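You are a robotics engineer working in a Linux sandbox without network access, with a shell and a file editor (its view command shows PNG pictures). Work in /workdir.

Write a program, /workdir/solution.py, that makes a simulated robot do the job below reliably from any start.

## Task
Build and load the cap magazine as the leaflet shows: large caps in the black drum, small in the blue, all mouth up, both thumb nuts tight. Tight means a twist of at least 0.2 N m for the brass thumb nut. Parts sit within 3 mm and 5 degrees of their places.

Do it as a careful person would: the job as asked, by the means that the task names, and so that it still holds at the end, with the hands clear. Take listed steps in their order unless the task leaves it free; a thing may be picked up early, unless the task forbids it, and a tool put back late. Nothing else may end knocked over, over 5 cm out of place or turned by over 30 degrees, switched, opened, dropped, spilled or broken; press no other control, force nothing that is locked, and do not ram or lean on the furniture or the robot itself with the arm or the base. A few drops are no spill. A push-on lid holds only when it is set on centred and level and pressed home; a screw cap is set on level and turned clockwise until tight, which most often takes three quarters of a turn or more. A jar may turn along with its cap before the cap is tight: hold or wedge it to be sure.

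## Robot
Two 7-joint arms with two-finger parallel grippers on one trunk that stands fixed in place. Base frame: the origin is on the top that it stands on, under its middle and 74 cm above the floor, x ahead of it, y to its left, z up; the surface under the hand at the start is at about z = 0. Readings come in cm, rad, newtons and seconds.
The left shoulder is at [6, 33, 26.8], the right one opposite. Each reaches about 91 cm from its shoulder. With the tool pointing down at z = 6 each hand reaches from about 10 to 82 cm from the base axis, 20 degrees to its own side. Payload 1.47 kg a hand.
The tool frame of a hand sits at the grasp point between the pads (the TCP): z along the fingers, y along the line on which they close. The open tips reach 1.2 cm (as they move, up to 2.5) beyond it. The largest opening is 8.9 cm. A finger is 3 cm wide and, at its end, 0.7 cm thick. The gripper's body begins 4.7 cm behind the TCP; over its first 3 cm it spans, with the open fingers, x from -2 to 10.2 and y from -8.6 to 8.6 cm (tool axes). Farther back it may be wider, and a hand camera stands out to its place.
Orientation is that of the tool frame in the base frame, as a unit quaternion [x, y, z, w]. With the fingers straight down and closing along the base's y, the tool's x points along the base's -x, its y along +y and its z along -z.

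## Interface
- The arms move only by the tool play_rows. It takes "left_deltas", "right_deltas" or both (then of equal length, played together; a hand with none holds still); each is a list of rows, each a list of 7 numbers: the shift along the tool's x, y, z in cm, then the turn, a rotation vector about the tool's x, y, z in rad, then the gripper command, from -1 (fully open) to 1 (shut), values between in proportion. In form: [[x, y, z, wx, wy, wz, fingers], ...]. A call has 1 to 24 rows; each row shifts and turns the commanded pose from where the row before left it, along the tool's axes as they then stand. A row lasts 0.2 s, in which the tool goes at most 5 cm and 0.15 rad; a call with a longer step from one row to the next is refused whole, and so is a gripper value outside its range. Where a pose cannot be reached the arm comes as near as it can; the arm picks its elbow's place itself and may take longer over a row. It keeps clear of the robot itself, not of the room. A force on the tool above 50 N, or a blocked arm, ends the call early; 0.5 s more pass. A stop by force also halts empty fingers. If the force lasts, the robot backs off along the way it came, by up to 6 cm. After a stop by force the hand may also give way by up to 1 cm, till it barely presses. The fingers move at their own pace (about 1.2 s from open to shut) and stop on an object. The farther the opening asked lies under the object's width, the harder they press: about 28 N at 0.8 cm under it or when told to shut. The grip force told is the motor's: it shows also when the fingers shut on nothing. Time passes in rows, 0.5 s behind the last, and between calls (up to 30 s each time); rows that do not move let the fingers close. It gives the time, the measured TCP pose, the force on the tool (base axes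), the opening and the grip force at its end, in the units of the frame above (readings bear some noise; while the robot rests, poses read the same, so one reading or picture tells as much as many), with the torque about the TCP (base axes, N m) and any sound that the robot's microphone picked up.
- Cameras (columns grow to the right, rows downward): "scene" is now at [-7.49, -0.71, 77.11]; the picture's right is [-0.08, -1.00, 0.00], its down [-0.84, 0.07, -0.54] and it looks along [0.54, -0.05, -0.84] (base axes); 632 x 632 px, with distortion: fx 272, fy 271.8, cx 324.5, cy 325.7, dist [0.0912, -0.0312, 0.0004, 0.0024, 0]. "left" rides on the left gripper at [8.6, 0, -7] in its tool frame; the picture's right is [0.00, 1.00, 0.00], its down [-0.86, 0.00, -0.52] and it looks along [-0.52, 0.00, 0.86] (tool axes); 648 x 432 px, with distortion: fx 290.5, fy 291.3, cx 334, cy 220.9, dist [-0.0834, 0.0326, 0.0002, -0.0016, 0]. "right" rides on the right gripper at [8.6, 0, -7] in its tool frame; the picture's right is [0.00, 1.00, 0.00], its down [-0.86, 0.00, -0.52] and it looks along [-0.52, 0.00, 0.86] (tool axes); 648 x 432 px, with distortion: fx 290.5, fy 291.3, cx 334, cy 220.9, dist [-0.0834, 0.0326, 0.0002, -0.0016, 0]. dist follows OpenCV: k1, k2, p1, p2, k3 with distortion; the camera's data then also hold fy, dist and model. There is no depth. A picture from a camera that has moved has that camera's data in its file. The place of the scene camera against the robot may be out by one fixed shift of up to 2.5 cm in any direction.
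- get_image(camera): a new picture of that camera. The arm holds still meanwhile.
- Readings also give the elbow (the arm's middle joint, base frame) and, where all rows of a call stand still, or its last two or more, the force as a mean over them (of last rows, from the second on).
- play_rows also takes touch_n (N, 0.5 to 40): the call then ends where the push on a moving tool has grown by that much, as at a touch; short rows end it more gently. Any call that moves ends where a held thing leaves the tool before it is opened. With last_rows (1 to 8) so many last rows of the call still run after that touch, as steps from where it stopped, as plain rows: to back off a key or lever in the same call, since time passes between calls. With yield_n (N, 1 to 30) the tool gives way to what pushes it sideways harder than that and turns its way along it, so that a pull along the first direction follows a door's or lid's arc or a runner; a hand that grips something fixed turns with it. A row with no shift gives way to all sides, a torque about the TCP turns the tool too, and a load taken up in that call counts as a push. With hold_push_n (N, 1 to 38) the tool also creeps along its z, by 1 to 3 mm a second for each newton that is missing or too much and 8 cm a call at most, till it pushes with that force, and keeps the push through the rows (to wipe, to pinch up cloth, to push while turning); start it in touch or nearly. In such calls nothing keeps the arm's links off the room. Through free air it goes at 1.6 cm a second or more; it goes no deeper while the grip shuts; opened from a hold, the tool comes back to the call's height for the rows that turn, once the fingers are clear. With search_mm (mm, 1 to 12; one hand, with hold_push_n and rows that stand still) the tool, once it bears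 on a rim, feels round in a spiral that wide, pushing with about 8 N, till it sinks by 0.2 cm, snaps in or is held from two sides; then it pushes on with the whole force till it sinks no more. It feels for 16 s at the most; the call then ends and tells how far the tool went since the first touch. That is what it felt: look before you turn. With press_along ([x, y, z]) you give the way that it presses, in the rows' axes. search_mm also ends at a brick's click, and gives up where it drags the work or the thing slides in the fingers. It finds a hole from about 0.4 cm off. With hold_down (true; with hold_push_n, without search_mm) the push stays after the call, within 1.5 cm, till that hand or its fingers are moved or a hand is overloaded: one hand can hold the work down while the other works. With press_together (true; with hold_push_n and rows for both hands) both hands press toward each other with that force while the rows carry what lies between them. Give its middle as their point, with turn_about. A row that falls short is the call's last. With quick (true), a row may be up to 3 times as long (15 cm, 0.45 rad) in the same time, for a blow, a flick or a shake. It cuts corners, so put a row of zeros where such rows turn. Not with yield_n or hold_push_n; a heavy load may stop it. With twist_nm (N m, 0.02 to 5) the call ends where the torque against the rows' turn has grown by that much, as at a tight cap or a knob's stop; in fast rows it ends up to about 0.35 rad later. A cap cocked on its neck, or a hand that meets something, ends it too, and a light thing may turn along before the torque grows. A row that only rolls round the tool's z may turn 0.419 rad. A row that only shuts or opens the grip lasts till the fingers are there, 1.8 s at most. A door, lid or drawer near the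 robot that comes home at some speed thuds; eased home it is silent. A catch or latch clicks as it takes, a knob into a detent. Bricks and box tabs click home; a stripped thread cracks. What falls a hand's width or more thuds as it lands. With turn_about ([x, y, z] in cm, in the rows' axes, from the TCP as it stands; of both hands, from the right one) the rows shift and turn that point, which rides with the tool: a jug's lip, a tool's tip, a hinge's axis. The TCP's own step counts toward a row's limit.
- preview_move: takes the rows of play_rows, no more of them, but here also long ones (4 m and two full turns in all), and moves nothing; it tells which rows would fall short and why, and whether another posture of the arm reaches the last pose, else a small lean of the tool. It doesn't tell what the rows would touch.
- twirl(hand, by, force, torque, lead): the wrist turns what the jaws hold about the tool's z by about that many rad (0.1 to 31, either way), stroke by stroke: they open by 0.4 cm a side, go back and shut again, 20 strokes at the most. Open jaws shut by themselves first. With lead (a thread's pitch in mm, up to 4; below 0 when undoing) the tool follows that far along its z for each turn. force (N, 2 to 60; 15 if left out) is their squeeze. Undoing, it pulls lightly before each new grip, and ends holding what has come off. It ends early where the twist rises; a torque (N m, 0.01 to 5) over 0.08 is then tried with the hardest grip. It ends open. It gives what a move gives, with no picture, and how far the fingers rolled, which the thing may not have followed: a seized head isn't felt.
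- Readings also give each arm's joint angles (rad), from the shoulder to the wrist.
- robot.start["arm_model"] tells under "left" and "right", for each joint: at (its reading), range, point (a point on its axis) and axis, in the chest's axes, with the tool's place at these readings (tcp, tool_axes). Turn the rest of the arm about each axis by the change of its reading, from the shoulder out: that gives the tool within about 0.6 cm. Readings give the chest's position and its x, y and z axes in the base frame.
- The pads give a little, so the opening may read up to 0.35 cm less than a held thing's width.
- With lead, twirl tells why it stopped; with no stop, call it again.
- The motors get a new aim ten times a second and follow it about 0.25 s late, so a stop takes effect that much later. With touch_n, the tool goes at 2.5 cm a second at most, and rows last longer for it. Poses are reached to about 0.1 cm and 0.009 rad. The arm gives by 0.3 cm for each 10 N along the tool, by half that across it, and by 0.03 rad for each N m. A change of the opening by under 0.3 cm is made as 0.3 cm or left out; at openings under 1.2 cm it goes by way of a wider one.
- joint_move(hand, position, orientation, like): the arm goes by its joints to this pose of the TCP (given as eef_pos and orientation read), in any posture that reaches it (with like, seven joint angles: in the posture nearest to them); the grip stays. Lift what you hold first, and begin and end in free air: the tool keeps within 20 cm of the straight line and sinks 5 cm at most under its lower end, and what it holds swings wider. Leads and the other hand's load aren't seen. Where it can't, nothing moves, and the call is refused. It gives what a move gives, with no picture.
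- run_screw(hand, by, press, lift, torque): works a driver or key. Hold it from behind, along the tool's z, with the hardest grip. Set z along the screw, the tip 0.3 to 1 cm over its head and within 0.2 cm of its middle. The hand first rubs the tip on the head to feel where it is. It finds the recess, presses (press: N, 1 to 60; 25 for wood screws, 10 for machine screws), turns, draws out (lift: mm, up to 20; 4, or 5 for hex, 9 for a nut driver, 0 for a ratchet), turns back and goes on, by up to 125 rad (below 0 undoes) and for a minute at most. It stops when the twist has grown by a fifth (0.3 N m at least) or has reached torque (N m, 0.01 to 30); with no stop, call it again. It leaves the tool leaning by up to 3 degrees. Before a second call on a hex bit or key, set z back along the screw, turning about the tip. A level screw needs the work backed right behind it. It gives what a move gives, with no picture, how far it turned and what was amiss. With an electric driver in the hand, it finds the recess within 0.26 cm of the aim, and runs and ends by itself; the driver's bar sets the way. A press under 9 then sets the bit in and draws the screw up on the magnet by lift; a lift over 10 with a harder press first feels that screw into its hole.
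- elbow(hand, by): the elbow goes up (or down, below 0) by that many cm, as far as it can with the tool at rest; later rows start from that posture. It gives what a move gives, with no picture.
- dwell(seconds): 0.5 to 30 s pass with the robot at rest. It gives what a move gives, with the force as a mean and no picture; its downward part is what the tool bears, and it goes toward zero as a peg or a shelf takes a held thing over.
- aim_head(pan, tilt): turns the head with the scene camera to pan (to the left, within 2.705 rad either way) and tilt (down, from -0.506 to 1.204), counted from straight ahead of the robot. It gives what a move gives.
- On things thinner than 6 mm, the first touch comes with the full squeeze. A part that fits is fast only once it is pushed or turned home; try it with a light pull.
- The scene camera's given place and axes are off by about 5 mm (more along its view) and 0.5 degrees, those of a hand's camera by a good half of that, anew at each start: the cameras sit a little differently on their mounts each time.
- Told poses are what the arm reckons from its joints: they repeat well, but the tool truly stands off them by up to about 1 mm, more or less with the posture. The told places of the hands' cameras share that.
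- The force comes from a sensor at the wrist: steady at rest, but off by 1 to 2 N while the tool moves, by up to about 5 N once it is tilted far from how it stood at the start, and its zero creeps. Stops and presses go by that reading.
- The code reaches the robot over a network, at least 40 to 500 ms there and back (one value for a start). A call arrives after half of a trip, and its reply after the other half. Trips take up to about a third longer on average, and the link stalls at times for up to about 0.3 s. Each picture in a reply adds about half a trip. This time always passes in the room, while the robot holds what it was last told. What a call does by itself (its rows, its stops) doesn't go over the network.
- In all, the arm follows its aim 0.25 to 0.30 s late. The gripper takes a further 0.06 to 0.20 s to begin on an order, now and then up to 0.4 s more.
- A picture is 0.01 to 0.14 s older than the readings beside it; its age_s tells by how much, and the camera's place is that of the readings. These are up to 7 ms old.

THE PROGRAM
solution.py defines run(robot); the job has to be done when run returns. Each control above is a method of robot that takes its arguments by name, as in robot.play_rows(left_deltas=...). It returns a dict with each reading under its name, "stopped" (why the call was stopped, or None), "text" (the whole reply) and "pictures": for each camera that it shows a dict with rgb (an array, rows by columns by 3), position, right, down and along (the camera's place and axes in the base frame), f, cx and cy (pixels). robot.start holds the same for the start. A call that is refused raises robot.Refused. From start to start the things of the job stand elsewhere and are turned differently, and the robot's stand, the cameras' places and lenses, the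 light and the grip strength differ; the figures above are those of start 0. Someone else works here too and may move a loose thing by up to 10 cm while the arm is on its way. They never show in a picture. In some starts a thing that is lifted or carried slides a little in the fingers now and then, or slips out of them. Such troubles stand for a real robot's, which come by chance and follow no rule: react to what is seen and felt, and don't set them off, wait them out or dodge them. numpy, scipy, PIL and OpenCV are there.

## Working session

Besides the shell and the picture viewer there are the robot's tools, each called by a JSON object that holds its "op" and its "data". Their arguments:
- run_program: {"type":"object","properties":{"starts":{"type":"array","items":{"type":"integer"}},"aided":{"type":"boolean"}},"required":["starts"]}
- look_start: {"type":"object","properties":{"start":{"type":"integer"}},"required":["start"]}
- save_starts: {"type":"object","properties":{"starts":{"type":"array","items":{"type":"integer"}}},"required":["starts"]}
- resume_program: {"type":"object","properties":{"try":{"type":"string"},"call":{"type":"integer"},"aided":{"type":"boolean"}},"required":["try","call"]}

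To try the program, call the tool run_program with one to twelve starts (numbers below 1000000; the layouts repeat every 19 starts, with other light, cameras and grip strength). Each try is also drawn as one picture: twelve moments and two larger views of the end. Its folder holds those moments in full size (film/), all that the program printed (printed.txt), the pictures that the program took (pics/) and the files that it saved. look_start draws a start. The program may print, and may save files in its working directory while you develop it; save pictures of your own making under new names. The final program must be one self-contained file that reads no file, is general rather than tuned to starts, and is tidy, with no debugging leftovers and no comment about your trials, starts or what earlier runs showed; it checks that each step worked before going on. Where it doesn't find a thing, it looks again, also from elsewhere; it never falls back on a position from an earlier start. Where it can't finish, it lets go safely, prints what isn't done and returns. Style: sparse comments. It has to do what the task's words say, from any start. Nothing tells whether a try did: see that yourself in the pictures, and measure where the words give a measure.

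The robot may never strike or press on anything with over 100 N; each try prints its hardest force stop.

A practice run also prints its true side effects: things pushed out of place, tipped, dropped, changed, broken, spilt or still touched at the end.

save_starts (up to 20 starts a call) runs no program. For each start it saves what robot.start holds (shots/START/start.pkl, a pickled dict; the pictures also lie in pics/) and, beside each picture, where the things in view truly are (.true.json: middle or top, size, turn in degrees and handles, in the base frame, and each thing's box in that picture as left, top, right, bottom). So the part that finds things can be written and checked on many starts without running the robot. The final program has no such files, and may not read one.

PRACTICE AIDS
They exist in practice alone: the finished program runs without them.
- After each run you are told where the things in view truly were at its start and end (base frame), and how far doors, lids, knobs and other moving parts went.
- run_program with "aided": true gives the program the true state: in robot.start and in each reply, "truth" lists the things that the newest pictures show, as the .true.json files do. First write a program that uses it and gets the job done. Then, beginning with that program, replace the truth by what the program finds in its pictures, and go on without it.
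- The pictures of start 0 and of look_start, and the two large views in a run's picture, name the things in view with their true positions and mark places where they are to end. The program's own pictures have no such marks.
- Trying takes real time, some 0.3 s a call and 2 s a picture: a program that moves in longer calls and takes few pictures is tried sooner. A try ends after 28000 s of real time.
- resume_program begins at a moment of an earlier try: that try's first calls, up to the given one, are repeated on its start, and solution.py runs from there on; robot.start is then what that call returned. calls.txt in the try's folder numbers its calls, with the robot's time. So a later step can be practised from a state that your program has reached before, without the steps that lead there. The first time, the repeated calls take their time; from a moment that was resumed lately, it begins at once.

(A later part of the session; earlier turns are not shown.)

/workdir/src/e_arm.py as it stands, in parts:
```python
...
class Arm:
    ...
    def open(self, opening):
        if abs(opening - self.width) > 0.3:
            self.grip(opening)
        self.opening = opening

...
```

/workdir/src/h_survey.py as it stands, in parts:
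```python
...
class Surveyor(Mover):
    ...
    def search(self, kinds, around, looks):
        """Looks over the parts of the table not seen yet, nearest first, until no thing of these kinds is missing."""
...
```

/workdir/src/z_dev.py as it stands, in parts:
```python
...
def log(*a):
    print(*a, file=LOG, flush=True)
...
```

```bash
cd /workdir; python - <<'E'
import glob,re
for f in sorted(glob.glob('runs/029*/log.txt')+glob.glob('runs/026*/log.txt')[:5]):
    L=open(f).read().split('\n'); out=[]
    prev=None
    for l in L:
        m=re.search(r'\] t=.*?\[ *([-\d.]+) +([-\d.]+) +([-\d.]+) *\] yaw.*q=\[(.*?)\]',l)
        if not m: continue
        q=[float(x) for x in m.group(4).split(',')]
        if ' twirl ' in l:
            r=re.search(r"rolled': ([-\d.]+), 'strokes': (\d+)",l)
            if not prevtw: out.append('\n   %s q7=%.1f z=%.2f:'%(l.split()[3],prev[0][6],prev[1]))
            out.append('[%.0f/%s z%.2f q2 %.1f q3 %.1f q7 %.1f]'%(float(r.group(1)),r.group(2),float(m.group(3)),q[1],q[2],q[6])); prevtw=2
        else: prevtw=max(0,prevtw-1) if prev else 0
        prev=(q,float(m.group(3)))
    print(f[5:16],' '.join(out))
E
```

```text
026_start21 
   r q7=0.2 z=8.45: [18/7 z8.10 q2 -0.0 q3 0.3 q7 2.7] [16/6 z7.83 q2 -0.0 q3 0.3 q7 2.6] [4/4 z7.80 q2 -0.0 q3 0.3 q7 -0.5] 
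   l q7=0.2 z=8.46: [19/7 z8.07 q2 0.8 q3 0.8 q7 -2.8] [16/6 z7.78 q2 0.8 q3 0.9 q7 -2.8] [3/4 z7.77 q2 0.6 q3 0.4 q7 -0.2]
026_start26 
   r q7=-2.1 z=8.45: [21/7 z8.10 q2 0.5 q3 -0.5 q7 3.1] [16/6 z7.87 q2 0.5 q3 -0.5 q7 3.1] [4/4 z7.80 q2 0.4 q3 -0.0 q7 1.0] 
   r q7=0.9 z=8.50: [18/7 z8.11 q2 0.2 q3 0.1 q7 2.8] [16/6 z7.72 q2 0.2 q3 0.1 q7 2.7] [5/4 z7.56 q2 0.2 q3 0.4 q7 0.6]
026_start30 
   r q7=-1.2 z=8.39: [20/7 z7.98 q2 0.2 q3 0.1 q7 2.8] [16/6 z7.68 q2 0.2 q3 0.1 q7 2.7] [2/3 z7.62 q2 0.2 q3 0.2 q7 1.4] 
   r q7=0.2 z=8.46: [18/7 z8.11 q2 -0.0 q3 0.3 q7 2.6] [16/6 z7.78 q2 -0.0 q3 0.4 q7 2.6] [4/4 z7.67 q2 -0.0 q3 0.3 q7 -0.5]
026_start32 
   l q7=-1.0 z=8.41: [18/7 z8.11 q2 0.7 q3 0.7 q7 -2.8] [16/6 z7.65 q2 0.8 q3 0.7 q7 -2.8] [5/7 z7.70 q2 0.6 q3 0.1 q7 0.4] 
   l q7=0.2 z=8.33: [19/7 z7.80 q2 0.5 q3 0.8 q7 -3.0] [16/6 z7.37 q2 0.5 q3 0.9 q7 -3.0] [10/8 z7.69 q2 0.4 q3 0.5 q7 -1.1] [0/2 z7.66 q2 0.4 q3 0.5 q7 -1.2]
026_start34 
   r q7=0.9 z=8.28: [17/7 z7.98 q2 0.1 q3 0.3 q7 2.7] [16/6 z7.50 q2 0.1 q3 0.2 q7 2.7] [5/4 z7.61 q2 0.1 q3 0.4 q7 0.5] 
   r q7=0.4 z=8.38: [19/7 z8.08 q2 -0.4 q3 1.2 q7 3.1] [16/6 z7.68 q2 -0.4 q3 1.3 q7 3.1] [4/4 z7.78 q2 -0.2 q3 0.6 q7 0.0]
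029_start35 
   l q7=0.7 z=8.61: [19/7 z8.31 q2 -0.1 q3 -0.0 q7 -2.9] [16/6 z8.06 q2 -0.1 q3 0.1 q7 -2.7] [3/4 z7.94 q2 -0.1 q3 0.3 q7 -0.3] 
   l q7=1.1 z=8.64: [20/7 z8.18 q2 0.1 q3 0.5 q7 -2.7] [16/6 z7.88 q2 0.1 q3 0.6 q7 -2.6] [2/3 z7.77 q2 0.1 q3 0.5 q7 -1.4]
029_start36 
   r q7=1.0 z=8.47: [17/7 z8.08 q2 -0.0 q3 0.3 q7 2.5] [16/6 z7.73 q2 -0.0 q3 0.3 q7 2.7] [5/4 z7.58 q2 0.0 q3 0.4 q7 0.7] 
   r q7=0.7 z=8.43: [18/7 z8.05 q2 -0.5 q3 1.2 q7 3.1] [16/6 z7.67 q2 -0.5 q3 1.2 q7 3.1] [6/7 z7.50 q2 -0.2 q3 0.5 q7 1.1] [0/2 z7.73 q2 -0.2 q3 0.5 q7 1.2]
029_start37 
   r q7=0.3 z=8.37: [18/7 z7.93 q2 -0.2 q3 0.5 q7 2.7] [16/6 z7.52 q2 -0.2 q3 0.6 q7 2.7] [8/8 z7.42 q2 -0.2 q3 0.1 q7 -1.1] 
   l q7=1.7 z=8.43: [20/7 z8.09 q2 1.0 q3 0.7 q7 -2.8] [16/6 z7.78 q2 1.0 q3 0.7 q7 -2.8] [2/3 z7.77 q2 0.9 q3 0.3 q7 -0.8]
029_start38 
   r q7=2.1 z=8.47: [16/6 z8.12 q2 0.3 q3 -0.0 q7 2.8] [16/6 z7.88 q2 0.3 q3 -0.1 q7 2.7] [5/4 z7.79 q2 0.3 q3 0.1 q7 1.5] 
   r q7=1.7 z=8.44: [17/7 z8.05 q2 0.6 q3 -0.4 q7 3.1] [16/6 z7.78 q2 0.6 q3 -0.4 q7 3.1] [5/4 z7.64 q2 0.5 q3 0.0 q7 1.0]
029_start41 
   r q7=1.0 z=8.37: [18/7 z7.93 q2 0.3 q3 -0.0 q7 2.9] [16/6 z7.65 q2 0.3 q3 -0.0 q7 2.7] [5/4 z7.59 q2 0.3 q3 0.3 q7 0.4] 
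   r q7=0.5 z=7.81: [18/7 z7.36 q2 0.1 q3 0.1 q7 2.7] [16/6 z7.36 q2 0.1 q3 0.2 q7 2.6] [4/4 z7.59 q2 0.1 q3 0.4 q7 -0.3]
029_start42 
   r q7=0.7 z=8.42: [18/7 z8.07 q2 0.2 q3 0.1 q7 2.7] [16/6 z7.81 q2 0.2 q3 0.1 q7 2.7] [7/5 z7.76 q2 0.2 q3 0.4 q7 0.4] 
   r q7=0.4 z=8.42: [18/7 z7.96 q2 -0.0 q3 0.4 q7 2.7] [16/6 z7.64 q2 -0.0 q3 0.4 q7 2.7] [4/4 z7.57 q2 -0.0 q3 0.3 q7 1.1]
029_start46 
   r q7=2.2 z=8.36: [17/6 z8.17 q2 0.5 q3 -0.3 q7 3.1] [16/6 z7.97 q2 0.5 q3 -0.4 q7 3.1] [5/5 z7.91 q2 0.5 q3 -0.1 q7 1.6] 
   r q7=1.6 z=8.43: [17/6 z8.12 q2 0.9 q3 -0.4 q7 2.8] [16/6 z7.98 q2 0.9 q3 -0.4 q7 2.8] [5/4 z7.91 q2 0.8 q3 -0.1 q7 1.4]
029_start47 
   l q7=2.2 z=8.45: [21/7 z8.08 q2 0.8 q3 0.8 q7 -2.9] [16/6 z7.82 q2 0.8 q3 0.7 q7 -2.8] [2/3 z7.75 q2 0.7 q3 0.4 q7 -1.2] 
   r q7=0.9 z=8.39: [18/7 z7.98 q2 0.5 q3 -0.8 q7 3.1] [16/6 z7.73 q2 0.5 q3 -0.8 q7 3.1] [4/5 z7.59 q2 0.4 q3 0.0 q7 -0.6]
029_start69 
```

```bash
cd /workdir; grep -B2 -E "examine small cap \[5[012]" runs/033_start13/log.txt | grep -E "picture|examine" | cut -c1-70 | paste - - | cut -c1-120; cat tmp/d87.py; cat tmp/c1.py
```

```text
[258] picture right	  examine small cap [51.34 -2.96  1.4 ] yaw -0.0 tilt 0.0 0.65 moved 0
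[266] picture right	  examine small cap [51.92 -3.74  2.05] yaw 125.1 tilt 90.0 0.81 moved
[270] picture right	  examine small cap [52.17 -3.96  2.05] yaw 128.5 tilt 90.0 0.6 moved 
[281] picture right	  examine small cap [51.71 -2.59  1.4 ] yaw -0.0 tilt 0.0 0.73 moved 0
[286] picture left	  examine small cap [51.34 -2.8   1.4 ] yaw -0.0 tilt 0.0 0.57 moved 0
[301] picture right	  examine small cap [51.72 -3.29  2.05] yaw 127.0 tilt 90.0 0.82 moved
[484] picture right	  examine small cap [51.72 -3.29  2.05] yaw 127.0 tilt 90.0 0.82 moved
[525] picture right	  examine small cap [51.43 -2.73  1.4 ] yaw -0.0 tilt 0.0 0.64 moved 0
[533] picture right	  examine small cap [51.66 -2.45  1.4 ] yaw -0.0 tilt 0.0 0.73 moved 0
[538] picture left	  examine small cap [52.04 -2.23  1.4 ] yaw -0.0 tilt 0.0 0.6 moved 0.
[555] picture right	  examine small cap [52.09 -3.26  2.05] yaw 143.3 tilt 90.0 0.78 moved
[557] picture right	  examine small cap [52.12 -3.36  2.05] yaw 139.0 tilt 90.0 0.73 moved
[568] picture right	  examine small cap [50.76 -2.32  2.05] yaw -38.2 tilt 90.0 0.7 moved 
[570] picture right	  examine small cap [51.4  -2.89  1.4 ] yaw -0.0 tilt 0.0 0.75 moved 0
[572] picture right	  examine small cap [51.32 -3.06  1.4 ] yaw -0.0 tilt 0.0 0.71 moved 0
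[586] picture right	  examine small cap [52.13 -3.34  2.05] yaw 140.9 tilt 90.0 0.78 moved
[597] picture right	  examine small cap [51.89 -3.76  2.05] yaw 147.1 tilt 90.0 0.75 moved
[605] picture right	  examine small cap [50.09 -3.18  2.05] yaw 21.2 tilt 90.0 0.73 moved 
[609] picture right	  examine small cap [51.93 -3.64  2.05] yaw 148.6 tilt 90.0 0.75 moved
[611] picture right	  examine small cap [51.85 -3.62  2.05] yaw 148.6 tilt 90.0 0.8 moved 
[613] picture right	  examine small cap [51.92 -3.62  2.05] yaw 149.9 tilt 90.0 0.8 moved 
[615] picture right	  examine small cap [51.89 -3.58  2.05] yaw 149.5 tilt 90.0 0.79 moved
[617] picture right	  examine small cap [51.88 -3.62  2.05] yaw 146.4 tilt 90.0 0.72 moved
import sys; sys.path.insert(0,'/workdir')
from off import *
G=identify.__globals__
run=sys.argv[1]; P=np.array([float(sys.argv[2]),float(sys.argv[3]),0]); ns=[int(x) for x in sys.argv[4:]]
S=pickle.load(open(glob.glob(f'runs/{run}*')[0]+'/states.pkl','rb')); last=list(S.values())[8]
ims=[]
oi=G['identify']; of=G['fit_round']
def fr(view,kinds,pixel,floor):
    r=of(view,kinds,pixel,floor)
    if np.linalg.norm((view.ground(pixel,1)-P)[:2])<2: print('   fit',r[0],r[1],r[2].kind.name,r[2].middle,r[2].pose[2,2])
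    return r
def idf(view,kinds,pixel,depth,floor):
    r=oi(view,kinds,pixel,depth,floor)
    if np.linalg.norm((view.ground(pixel,1)-P)[:2])<2:
        core = pixel + depth * box((-0.6, -0.3, 0, 0.3, 0.6), (-0.6, -0.3, 0, 0.3, 0.6), (0,))[:, :2]
        print('  id',[k.name for k in kinds],depth/view.scale(P),floor,r and r.kind.name,'warm',np.median(view.sample(view.warmth, core)),[view.sample(view.tints[t], core).mean() for t in METALS])
    return r
G['identify']=idf; G['fit_round']=fr
for n,f,s,v in views(run,ns):
    t=Table(last['bench'],last['bench']@last['leaflet']); print(n); t.absorb(v)
    print('  ->',[(x.kind.name,x.middle) for x in t.loose if np.linalg.norm((x.middle-P)[:2])<2])
    ims.append(crop(v,[(frame(P),[SMALL_CAP.body],(0,255,0))],half=30,text=str(n)))
    w=v.colour.copy(); v.colour=np.log(8+255*np.dstack([v.tints['metal']*v.open,v.tints['brass'],v.tints['table']])); ims.append(crop(v,[(frame(P),[SMALL_CAP.body],(0,255,0))],half=30))
sheet(ims,6)
import sys; sys.path.insert(0,'/workdir')
from off import *
run=sys.argv[1]; ns=[int(x) for x in sys.argv[2:]]
ims=[]
for n,f,s,v in views(run,ns):
    rgb=np.clip(np.exp(v.colour)-8,0,255).astype(np.uint8)
    c=v.project(place_of(s['bench'])+2*UP).round().astype(int)
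    im=cv2.getRectSubPix(rgb,(330,330),tuple(map(float,c)))
    ims.append(cv2.resize(im,None,fx=2.4,fy=2.4,interpolation=cv2.INTER_CUBIC)[...,::-1])
cv2.imwrite('tmp/a.png',np.hstack(ims))
```

```bash
cd /workdir && wc -l src/*.py && cat build.sh && cat src/j_job.py
```

```text
    93 src/a_geometry.py
   113 src/b_parts.py
   170 src/c_vision.py
   281 src/d_finding.py
   291 src/e_arm.py
   178 src/f_table.py
   162 src/g_moves.py
   137 src/h_survey.py
   303 src/i_handle.py
   214 src/j_job.py
   116 src/z_dev.py
  2058 total
#!/bin/bash
# build.sh [final | exp file]
cd /workdir
cat src/[a-y]_*.py > solution.py
if [ "$1" != final ]; then cat src/z_dev.py >> solution.py; [ -n "$1" ] && cat "$1" >> solution.py; fi
python -m py_compile solution.py && wc -l solution.py


# The job.

TWIST, THREAD_MM = 0.3, 1.25
LEAN_LIMITS = np.radians([3, 3, 3, 3.5, 4, 4, 4.5, 5])


class Assembler(Handler):

    @staticmethod
    def hover(seat):
        """The height of a part's foot over the table before it is lowered into its seat."""
        return max(seat.mouth, POST_TOP) + 0.8

    @staticmethod
    def depth(seat, floor):
        """How far down a part's foot is brought, with the finger tips floor over that."""
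        return max(seat.pose[2, 3], seat.mouth + 0.1 - floor) if seat.kind in CAPS else seat.pose[2, 3] - 0.1

    @staticmethod
    def perched(pose, seat):
        """Whether a part in this pose is a nut on the tip of its stud."""
        return seat.kind is NUT and apart(pose, seat.pose) < 0.5 and pose[2, 3] > NUT_FOOT

    def plan(self, thing, seat):
        depth = self.depth(seat, seat.kind.floor - 0.1)
        move = None
        if thing.kind is seat.kind and thing.upright and (thing.on_table or self.perched(thing.pose, seat)):
            move = self.plan_move(thing, raised(seat.pose, depth - seat.pose[2, 3]),
                                  TILTS[:1] if seat.kind is NUT else TILTS, self.hover(seat) - depth)
        rescue = None if move and move.cost < 15 else self.plan_rescue(thing)
        return min(filter(None, (move, rescue)), key=lambda plan: plan.cost, default=None)

    def choose(self, seat):
        """A thing to take next, its plan and its planner.

        Strays on the magazine come first, then the near and easy parts, then what hems them in; dragging comes last.
        """
        table, planner = self.table, partial(self.plan, seat=seat)
        parts = sorted(table.like(seat.kind), key=lambda t: (t.on_table, apart(t.pose, self.active.pose)))
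        options = [(-20 * (not thing.on_table), thing, planner) for thing in parts]
        for reach, other in itertools.product((1.5, 3.5), table.loose):
            near = any(beside(thing.middle, prisms_of(other.kind, other.pose)) < reach for thing in parts)
            options += [(20 + 2 * reach, other, planner)] * (near and other.kind not in (HOLDER, seat.kind))
        options += [(36, thing, self.plan_drag) for thing in parts if not seat.kind.period]
        least, best = np.inf, None
        for bias, thing, planner in options:
            plan = planner(thing) if least > max(bias, 0) + 2.5 else None
            if plan and bias + plan.cost < least:
                least, best = bias + plan.cost, (thing, plan, planner)
        if best is None:
            for thing in parts:
                table.forget(thing)
            raise Trouble(f"there is no way to take a {seat.kind.name}")
        return best

    def push_home(self, arm, seat, end):
        """Lowers the load into its seat, feeling for the way in if it meets a rim."""
        load, kind, view = self.load, seat.kind, arm.look()
        load.pose = np.linalg.inv(arm.pose) @ fit_held(view, kind, arm.pose @ load.pose)
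        if kind in CAPS:
            view.hide([carried(arm.pose @ load.pose, kind.body)], 1)
            end = frame(0.7 * pocket_shift(view, seat)) @ end
        floor = carried(np.linalg.inv(load.pose), box((-PAD, PAD), (0,), (tip_length(kind.width),)))[:, 2].min()
        level = raised(end, -end[2, 3]) @ np.linalg.inv(load.pose)
        inside = seat.pose[2, 3] + 0.3 if kind.period else seat.mouth - 0.17
        arm.lower(raised(level, seat.mouth + 0.35), 1.0, touch_n=5)
        arm.lower(raised(level, self.depth(seat, floor)), 0.25, touch_n=5)
        for _ in range(1 + (kind in DRUMS)):
            self.check_load(arm)
            if (arm.pose @ load.pose)[2, 3] > inside:
                arm.feel(4, 8)
        self.check_load(arm)
        if (arm.pose @ load.pose)[2, 3] > inside:
            raise Trouble(f"the {kind.name} does not go into its place")

    def twirl(self, arm, seat, way):
        """Turns a nut on (1) or off (-1) until something stops it; gives the reason."""
        lowest = NUT.floor + tip_length(NUT.width)
        for _ in range(7):
            stopped = arm.call("twirl", hand=arm.side, by=31 * way, force=15, torque=TWIST if way > 0 else 1.0,
                               lead=THREAD_MM * way)
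            arm.opening = arm.width if arm.width > NUT.width + 0.3 else NUT.width - SPARE
            if stopped:
                return stopped
            height = max(lowest, arm.pose[2, 3] - NUT_FOOT)
            arm.slide(raised(frame(place_of(seat.pose)), height) @ hand_down(yaw_of(arm.pose)))
        return ""

    def tighten(self, arm, seat):
        if "twist" not in self.twirl(arm, seat, 1) or (arm.pose @ self.load.pose)[2, 3] > NUT_FOOT + 0.45:
            self.twirl(arm, seat, -1)
            raise Trouble("the thumb nut does not run down its stud")

    def confirm(self, seats, view=None):
        """Looks, if need be from several sides, whether the parts are in their seats; empties those that fail."""
        middle = np.mean([place_of(seat.pose) for seat in seats], axis=0)
        for roll in (None, -1.6, 1.6):
            view = view or self.view_of([self.active], middle, 20, roll)
            seats, view = [seat for seat in seats if not (view and sits(view, seat))], None
            if not seats:
                return True
        for seat in seats:
            seat.filled = False
            if not seat.kind.period:
                self.table.loose.append(Thing(seat.kind, raised(seat.pose, 0.3), 0.0))
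        return False

    def straighten(self, drum, limit, roll):
        """Rights the caps that lean in a drum, and turns the drum back if it has turned; tells whether all was well."""
        caps = [s for s in self.table.mounted if s.kind in CAPS and apart(s.pose, drum.pose) < POCKET_RING + 0.1]
        middle = place_of(drum.pose) + 2.2 * UP
        views = list(filter(None, (self.view_of([self.active], middle, 15, roll + turn, 0.3) for turn in (-2, 0, 2))))
        if not views:
            return False
        for view in views:
            view.hide([carried(post, POST[POST[:, 2] > BASE_TOP]) for post in self.table.posts])
        shifts, leans = np.swapaxes([stance(views, cap) for cap in caps], 0, 1)
        turns = dot(shifts, np.array([cap.pose[:3, 1] for cap in caps])) / POCKET_RING
        pinches = [(cap, lean) for cap, lean in zip(caps, leans) if np.linalg.norm(lean) > limit]
        if abs(turns.mean()) > 0.8 * limit:
            pinches.append((caps[abs(turns).argmax()], caps[abs(turns).argmax()].pose[:3, 1]))
        drum.askew = bool(pinches)
        for cap, way in pinches:
            self.steady(self.active, cap, cap.kind.height - 0.6, np.arctan2(way[1], way[0]))
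        return not pinches

    def advance(self, seat):
        """Takes a part for a seat and mounts it, or lays it ready for that."""
        thing, plan = self.approach(*self.choose(seat))
        if plan.shift is not None:
            self.drag(thing, plan)
            return
        arm = plan.arm
        self.take(thing, plan)
        if plan.end is None:
            self.lift(arm)
            self.set_down(arm)
            return
        if not self.perched(arm.pose @ self.load.pose, seat):
            self.lift(arm)
            self.carry(arm, raised(plan.end, self.hover(seat) - plan.end[2, 3]))
        self.push_home(arm, seat, plan.end)
        if seat.kind is NUT:
            self.tighten(arm, seat)
        seat.filled, self.tried, self.barred = True, [], []
        self.release(arm)
        view = arm.look()
        if seat.kind in CAPS and not sits(view, seat, 0.2):
            self.steady(arm, seat, seat.kind.height - 0.6, yaw_of(seat.pose) + np.pi / 2)
            view = arm.look()
        self.confirm([seat], view)

    def fill(self, seat):
        """Mounts a part; a cover that has fallen is only laid ready, since it may have struck the caps."""
        for _ in range(18):
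            with self.attempt():
                self.tidy()
                if seat.filled or not self.seek(seat):
                    break
                if seat.kind is COVER and any(cover.disturbed and cover.on_table for cover in self.table.like(COVER)):
                    break
                self.advance(seat)
        return seat.filled

    def build(self, seats):
        """Fills seats in their order and makes sure of them."""
        for limit, roll in zip(LEAN_LIMITS, itertools.cycle((0.0, 0.6, -0.6))):
            if not all(self.fill(seat) for seat in seats):
                break
            with self.attempt():
                present = self.confirm([seat for seat in seats if not seat.kind.period])
                if present and all([self.straighten(seat, limit, roll) for seat in seats if seat.kind in DRUMS]):
                    break
        return all(seat.filled for seat in seats)

    def work(self):
        self.survey()
        seats = self.table.seats
        under_cover = [seat.kind for seat in seats].index(COVER)
        for _ in range(6):
            if not self.build(seats[:under_cover]):
                break
            for cover in self.table.like(COVER):
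                cover.disturbed = False
            if self.build(seats[under_cover:]) or self.table.covered:
                break

    def withdraw(self):
        if self.active is not None:
            for step in (self.tidy, self.tidy, self.park):
                with self.attempt():
                    step()

    def report(self):
        seats = self.table.seats if self.table else []
        empty = Counter(seat.kind.name for seat in seats if not seat.filled)
        faults = [f"{count} x {name} not mounted" for name, count in empty.items()]
        faults += [f"the {seat.kind.name} or a cap in it may be askew" for seat in seats if seat.askew]
        if seats and not faults:
            print("The magazine is built and loaded, and both thumb nuts are tight.")
        else:
            print(f"Not done: {'; '.join(faults) or 'nothing is mounted'}. Last trouble: {self.troubles[-1:]}")


def run(robot):
    job = Assembler(robot)
    try:
        with job.attempt():
            job.work()
    finally:
        job.withdraw()
        job.report()
```

```bash
cd /workdir && cat src/i_handle.py
```

```text
# Taking and setting down.

TILTS = (0.0, -0.2, 0.2, -0.4, 0.4, -0.55, 0.55, -0.7, 0.7, -0.85)
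SPARE = 0.9
# On a lying part's footing: the grip from which a quarter turn stands it up.
STAND_UP = frame((0.55, 0, 0.1)) @ hand_down(0.0, -1.08) @ frame((PAD, 0, -tip_length(0)))


def grasps(floor, width, tilt, offset=0.0, bite=0.25):
    """Tool poses over the origin, one for each spin, with the tips lowest at floor.

    The origin lies offset from the pads' middle, or else where tilted tips are higher by bite.
    """
    offset = offset or np.sign(tilt) * max(0.0, PAD - bite / max(np.tan(abs(tilt)), 0.01))
    height = floor + (PAD - abs(offset)) * np.sin(abs(tilt))
    return frame(height * UP) @ hand_down(SPINS, tilt) @ frame((-offset, 0, -tip_length(width)))


def footing(kind, poses, level=0.0):
    """Level frames under the middle of a part, with x the way that it leans."""
    middles = carried(poses, [(0, 0, kind.height / 2)])[..., 0, :]
    return frame(middles * (1, 1, 0) + level * UP) @ yawed(np.arctan2(poses[..., 1, 2], poses[..., 0, 2]))


def rescues(thing):
    """Ways to take a thing that can't go straight to its seat: cost, tool poses, width."""
    kind, rise = thing.kind, thing.pose[2, 2]
    if kind.period:
        for tilt in TILTS[:5]:
            poses = thing.pose @ grasps(kind.floor, kind.width, tilt)
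            yield 5 + 4 * abs(tilt), poses[abs(poses[:, 2, 1]) < 0.15], kind.width
        return
    foot, middle = footing(kind, thing.pose, thing.bottom), thing.middle[2] - thing.bottom
    floors, turns = (max(0.15, middle - 0.8), middle - 0.3, middle + 0.25), [(slice(None), 0.0)]
    if abs(rise) < 0.5:
        yield 1, (foot @ STAND_UP)[None], kind.width
        floors, turns = floors[:2], [(sorted({k, 12 - k, 12 + k, -k % 24}), SPINS[k]) for k in (0, 6, 2, 4)]
    stances = [(0.0, shift) for shift in (0.0, -0.8, 0.8, -1.15, 1.15)] + [(tilt, 0.0) for tilt in TILTS[1:]]
    stances += [(tilt, np.copysign(1.15, tilt)) for tilt in TILTS[1:5]]
    for floor, (spins, turn), (tilt, shift) in itertools.product(floors, turns, stances):
        width = kind.width * np.cos(turn) + kind.height * np.sin(turn)
        width += (rise > 0.5) * kind.height / 2 * np.sqrt(max(0.0, 1 - rise ** 2))
        cost = 8 + 6 * floor + 2 * abs(tilt) + abs(shift) + np.sin(turn) + 3 * np.sin(2 * turn)
        poses = foot @ grasps(floor, width, tilt, shift, 0.9 if rise > 0.5 else 0.25)[spins]
        yield cost + 6 * (rise < -0.5 and -0.8 < tilt < 0.5), poses, width


def squeezed(kind, pose, width):
    """A part's pose in the tool frame once the pads have centred it and, by its sides, turned it into their plane."""
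    middle, axis = Thing(kind, pose).middle, pose[:3, 2]
    normal = cross(axis, unit(axis * (1, 0, 1)))
    turn = unit(normal) * np.arcsin(min(1.0, abs(axis[1]))) * (abs(width - kind.width) < 0.2)
    return frame(middle * (1, 0, 1), turn) @ frame(-middle) @ pose


@dataclass(eq=False)
class Plan:
    cost: float
    arm: Arm
    grasp: np.ndarray
    width: float
    end: np.ndarray = None      # the thing's pose in its seat; without one it goes to a free spot
    shift: np.ndarray = None    # the way that the hand drags it, if it can't be gripped


class Handler(Surveyor):

    def __init__(self, robot):
        super().__init__(robot)
        self.load = None        # what the hand holds, with its pose in the tool frame
        self.retreat = None     # the height from which the hand came down
        self.tried = []

    def effort(self, arm, thing, picks, width):
        """What it costs to take a thing by each of these tool poses."""
        cost = self.strain(arm, picks, width + SPARE, self.obstacles(arm, thing), LIFT)
        for tried in self.tried:
            alike = abs((picks - tried) * (2, 2, 2, 1)) < 0.8
            cost += 2 * alike.all((1, 2)) + 2 * alike[..., 2:].all((1, 2))
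        return cost + 0.2 * self.travel(arm, backed(picks, LIFT))

    def plan_move(self, thing, goal, tilts, hover):
        """The easiest way to take a thing that stands on the table and put it at a goal, or None."""
        kind, best = thing.kind, None
        steps = np.arange(len(SPINS))
        fitting = (steps[:, None] - steps) % max(1, round(kind.period / SPINS[1])) == 0
        for tilt, arm in itertools.product(tilts, self.arms):
            if best and best.cost < 4 * abs(tilt):
                break
            holds = grasps(kind.floor, kind.width, tilt)
            picks, puts = thing.pose @ holds, goal @ holds
            take = self.effort(arm, thing, picks, kind.width) + 1.5 * (kind is COVER) * np.sin(SPINS) ** 2
            if np.isfinite(take).any():
                put = self.strain(arm, puts, kind.width + SPARE, self.obstacles(arm, thing), hover)
                roll = posture(arm.side, picks)[0][:, 6, None] - posture(arm.side, puts)[0][:, 6]
                cost = np.where(fitting, take[:, None] + put + 0.35 * abs(roll) + 4 * abs(tilt), np.inf)
                i, j = np.unravel_index(cost.argmin(), cost.shape)
                if cost[i, j] < (best.cost if best else np.inf):
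                    best = Plan(cost[i, j], arm, picks[i], kind.width, goal @ yawed(SPINS[j] - SPINS[i]))
        return best

    def plan_rescue(self, thing):
        best = None
        for (bias, picks, width), arm in itertools.product(rescues(thing), self.arms):
            if best is None or bias < best.cost:
                cost = bias + self.effort(arm, thing, picks, width)
                if cost.min() < (best.cost if best else np.inf):
                    best = Plan(cost.min(), arm, picks[cost.argmin()], width)
        return best

    def plan_drag(self, thing):
        """A way to draw a part into the open with the closed finger tips on top of it; it rolls half as far."""
        body, around, best = carried(thing.pose, thing.kind.shell), self.table.obstacles(thing), None
        top, around = footing(thing.kind, thing.pose, body[:, 2].max()), around[around[:, 7] > thing.bottom + 0.3]
        stances = [(0.0, offset) for offset in (0.0, -0.6, 0.6, -1.0, 1.0)]
        stances += [(tilt, np.copysign(1.4, tilt)) for tilt in TILTS[1:7]]
        for (tilt, offset), sense in itertools.product(stances, (-1, 1)):
            behind = 0.3 if tilt else PAD - sense * offset
            lengths = np.minimum(3, 2 * behind / (abs(np.sin(SPINS)) + 1e-6))
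            shifts = sense * lengths[:, None] * (top @ yawed(SPINS))[:, :3, 0]
            room = np.array([beside(body + share * shifts[:, None], around).min(-1) for share in (0, 0.15, 0.5)])
            bias = np.where(room.min(0) > min(room[0, 0], 0.3) - 0.1, 6 / (0.5 + room[2].clip(0)), np.inf)
            bias += 4 * abs(tilt) + 3 * abs(offset * np.cos(SPINS))
            poses = top @ grasps(0.0, 0.0, tilt, offset)
            for arm in self.arms if bias.min() < (best.cost if best else np.inf) else ():
                cost = bias + self.effort(arm, thing, poses, -SPARE)
                cost += self.strain(arm, frame(shifts) @ poses, 0.0, self.obstacles(arm, thing))
                if cost.min() < (best.cost if best else np.inf):
                    best = Plan(cost.min(), arm, poses[cost.argmin()], thing.kind.width, shift=shifts[cost.argmin()])
        return best

    def examine(self, arm, thing):
        """Looks at a thing from close by and gives it anew, measured finely."""
        view = arm.look()
        if thing.on_table or not thing.kind.period:
            thing.quality = 0.0
            self.table.absorb(view)
        found = min(self.table.like(thing.kind), key=lambda t: apart(t.pose, thing.pose), default=None)
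        if found is not None and apart(found.pose, thing.pose) < 3:
            guesses = (found, thing) if self.table.same_place(found, thing) else (found,)
            pose, score = max((refine(view, guess) for guess in guesses), key=lambda fit: fit[1])
            if score > found.kind.clear:
                found.pose, found.quality = pose, score
            if score > found.kind.clear or found.quality > 0 and not (found.upright and found.on_table):
                return found
            self.table.forget(found)
        self.table.forget(thing)
        raise Trouble(f"the {thing.kind.name} is not where it was")

    def approach(self, thing, plan, planner):
        """Brings a hand over a thing, ready to take it."""
        try:
            for _ in range(4):
                arm = plan.arm
                self.use(arm)
                arm.open(plan.width + SPARE)
                self.go(arm, backed(plan.grasp, LIFT))
                thing = self.examine(arm, thing)
                anew = planner(thing)
                if anew is None:
                    break
                plan = anew
                near = self.travel(arm, backed(plan.grasp, LIFT)) < (0.5 if plan.end is not None else 0.2)
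                if plan.arm is arm and near and dot(arm.pose[:3, 2], plan.grasp[:3, 2]) > 0.95:
                    return thing, plan
            raise Trouble(f"there is no way to take the {thing.kind.name}")
        finally:
            self.tried.append(plan.grasp)

    def descend(self, arm, thing, goal, width):
        """Comes down around or onto a thing; gives the height by which the hand stayed short."""
        arm.open(width + SPARE)
        tips = carried(goal, box((-PAD, PAD), (0,), (tip_length(width),)))[:, 2].min()
        self.go(arm, backed(goal, carried(thing.pose, thing.kind.body)[:, 2].max() + 0.8 - tips))
        if not arm.reaches(goal):
            self.barred.append(goal)
            raise Trouble(f"the {thing.kind.name} is too near the robot")
        self.retreat, thing.disturbed = goal[2, 3] + LIFT + 0.8 * (not thing.on_table), True
        short = arm.lower(goal, 0.5, touch_n=5)
        if short > 0.5:
            raise Trouble(f"the fingers met something at the {thing.kind.name}")
        return short

    def pinch(self, arm, thing, grasp, width):
        short, kind = self.descend(arm, thing, grasp, width), thing.kind
        arm.grip((kind.width if thing.upright else min(kind.width, kind.height)) - SPARE)
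        return short

    def drag(self, thing, plan):
        arm = plan.arm
        self.descend(arm, thing, plan.grasp, -SPARE)
        arm.follow(np.array([arm.pose] * 4), hold_push_n=4)
        arm.slide(frame(plan.shift) @ arm.pose, 0.4, hold_push_n=4)
        self.release(arm)
        thing.pose, thing.quality = frame(plan.shift / 2) @ thing.pose, 0.0
        self.table.absorb(arm.look())

    def steady(self, arm, cap, floor, bearing):
        """Pinches a cap along a bearing and lets go again, which rights it if it leans that way."""
        width, spins = cap.kind.width + 0.3, abs(np.cos(SPINS)) < 0.55
        spot = frame(place_of(cap.pose)) @ yawed(bearing)
        picks = np.concatenate([spot @ grasps(floor, width, tilt)[spins] for tilt in TILTS[:7]])
        cost = self.effort(arm, cap, picks, width + 0.5) + 4 * abs(picks[:, 2, 0])
        cost += 9 * abs(picks[:, :3, 1] @ spot[:3, 1])
        if np.isfinite(cost).any():
            self.tried.append(picks[cost.argmin()])
            self.pinch(arm, cap, self.tried[-1], width)
            self.release(arm)

    def take(self, thing, plan):
        arm, kind = plan.arm, thing.kind
        if plan.end is not None and kind in CAPS and thing.disturbed:
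            self.steady(arm, thing, kind.floor, yaw_of(plan.grasp))
        short = self.pinch(arm, thing, plan.grasp, plan.width)
        if not arm.holds or plan.end is not None and (short > 0.3 or abs(arm.width + 0.04 - kind.width) > 0.2):
            arm.grip(plan.width + SPARE)
            raise Trouble(f"the fingers did not close well on a {kind.name}")
        self.table.loose.remove(thing)
        self.load = Thing(kind, squeezed(kind, np.linalg.inv(arm.pose) @ thing.pose, arm.width))

    def back_off(self, arm):
        retreat, self.retreat = self.retreat, None
        unhindered(arm.slide(backed(arm.pose, retreat - arm.pose[2, 3]), 1.5))

    def check_load(self, arm):
        if not arm.holds:
            raise Trouble(f"the {self.load.kind.name} has left the fingers")

    def lift(self, arm):
        self.back_off(arm)
        self.check_load(arm)

    def carry(self, arm, goal):
        load = self.load
        self.go(arm, goal @ np.linalg.inv(load.pose), carried(load.pose, load.kind.shell))
        self.check_load(arm)
        self.retreat = arm.pose[2, 3]

    def release(self, arm):
        if arm.holds:
            arm.grip(arm.width + SPARE)
        self.load, self.retreat = None, arm.pose[2, 3] + LIFT + 0.5
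        self.back_off(arm)

    def free_place(self, arm, tilt):
        """A pose on the table for the load with the tool at a tilt, or None; lying, it must be fit to be stood up."""
        kind, table = self.load.kind, self.table
        held = Thing(kind, hand_down(0.0, tilt) @ self.load.pose)
        rest = frame(-held.middle * (1, 1, 0) - held.bottom * UP) @ held.pose
        handy = (apart(frame(table.spots), table.bench) < 36) & (beside(table.spots, KEEP_OUT) > 8)
        spots = table.spots[table.bare & handy]
        spots = spots[beside(spots, table.obstacles()) > kind.solids[0][2] + 2]
        ends = (frame(spots)[:, None] @ yawed(SPINS) @ rest).reshape(-1, 4, 4)
        tools, onward = ends @ np.linalg.inv(self.load.pose), footing(kind, ends) @ STAND_UP
        lying = abs(rest[2, 2]) < 0.65
        cost = 0.3 * self.travel(arm, tools) + 0.05 * apart(ends, table.bench)
        cost[posture(arm.side, tools)[1] < 0] = np.inf
        if lying:
            cost += 9 * (np.max([posture(side, onward)[1] for side in SHOULDERS], axis=0) < 0.4)
        for tried in self.tried:
            cost += 2 * (apart(ends, tried) < 3)
        best = np.argsort(cost)[:500]
        room = beside(carried(ends[best], kind.shell[::3]), table.obstacles()).min(-1, initial=99)
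        cost = cost[best] + self.strain(arm, tools[best], arm.width + SPARE, self.obstacles(arm), LIFT)
        cost += np.where(room > 1, 6 / np.maximum(room, 1), np.inf)
        if lying:
            cost += np.min([np.minimum(12, self.strain(hand, onward[best], 4.0, self.obstacles(hand), LIFT)
                                       + 2 * (hand is not arm)) for hand in self.arms], axis=0)
        return ends[best[cost.argmin()]] if np.isfinite(cost).any() else None

    def set_down(self, arm):
        """Puts the load on a free spot of the table: upright if the grip allows that, or else so that it lies."""
        x, y, z = self.load.pose[:3, 2]
        upright, present = np.arctan2(-x, -z), np.arcsin(-arm.pose[2, 0])
        lying = wrap(upright + np.pi / 2, np.pi)
        toppling = lying - np.copysign((0.3, 0.55), lying - present) if abs(upright - present) > 2.6 else ()
        tilts = (upright, lying, *toppling, present) if abs(y) < 0.2 else (present,)
        places = (self.free_place(arm, tilt) for tilt in tilts if abs(tilt) < 1.2)
        end = next((place for place in places if place is not None), None)
        if end is None:
            raise Trouble(f"there is no room for the {self.load.kind.name}")
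        self.carry(arm, raised(end, LIFT))
        goal = end @ np.linalg.inv(self.load.pose)
        if not arm.slide(raised(goal, 1.6), 1.0, touch_n=4):
            arm.lower(raised(goal, -0.3), 0.25, touch_n=3)
        self.table.loose.append(Thing(self.load.kind, end, 0.0))
        self.release(arm)
        self.table.absorb(arm.look())

    def tidy(self):
        """After a mishap: gets the hand clear, and puts down what it still holds."""
        arm = self.active
        if self.load and not arm.holds:
            self.load = None
            self.table.doubt(place_of(arm.pose), 14)
        if arm.holds and not self.load:
            arm.grip(arm.width + SPARE)
        if self.retreat is not None:
            self.back_off(arm)
        if self.load:
            self.set_down(arm)
```

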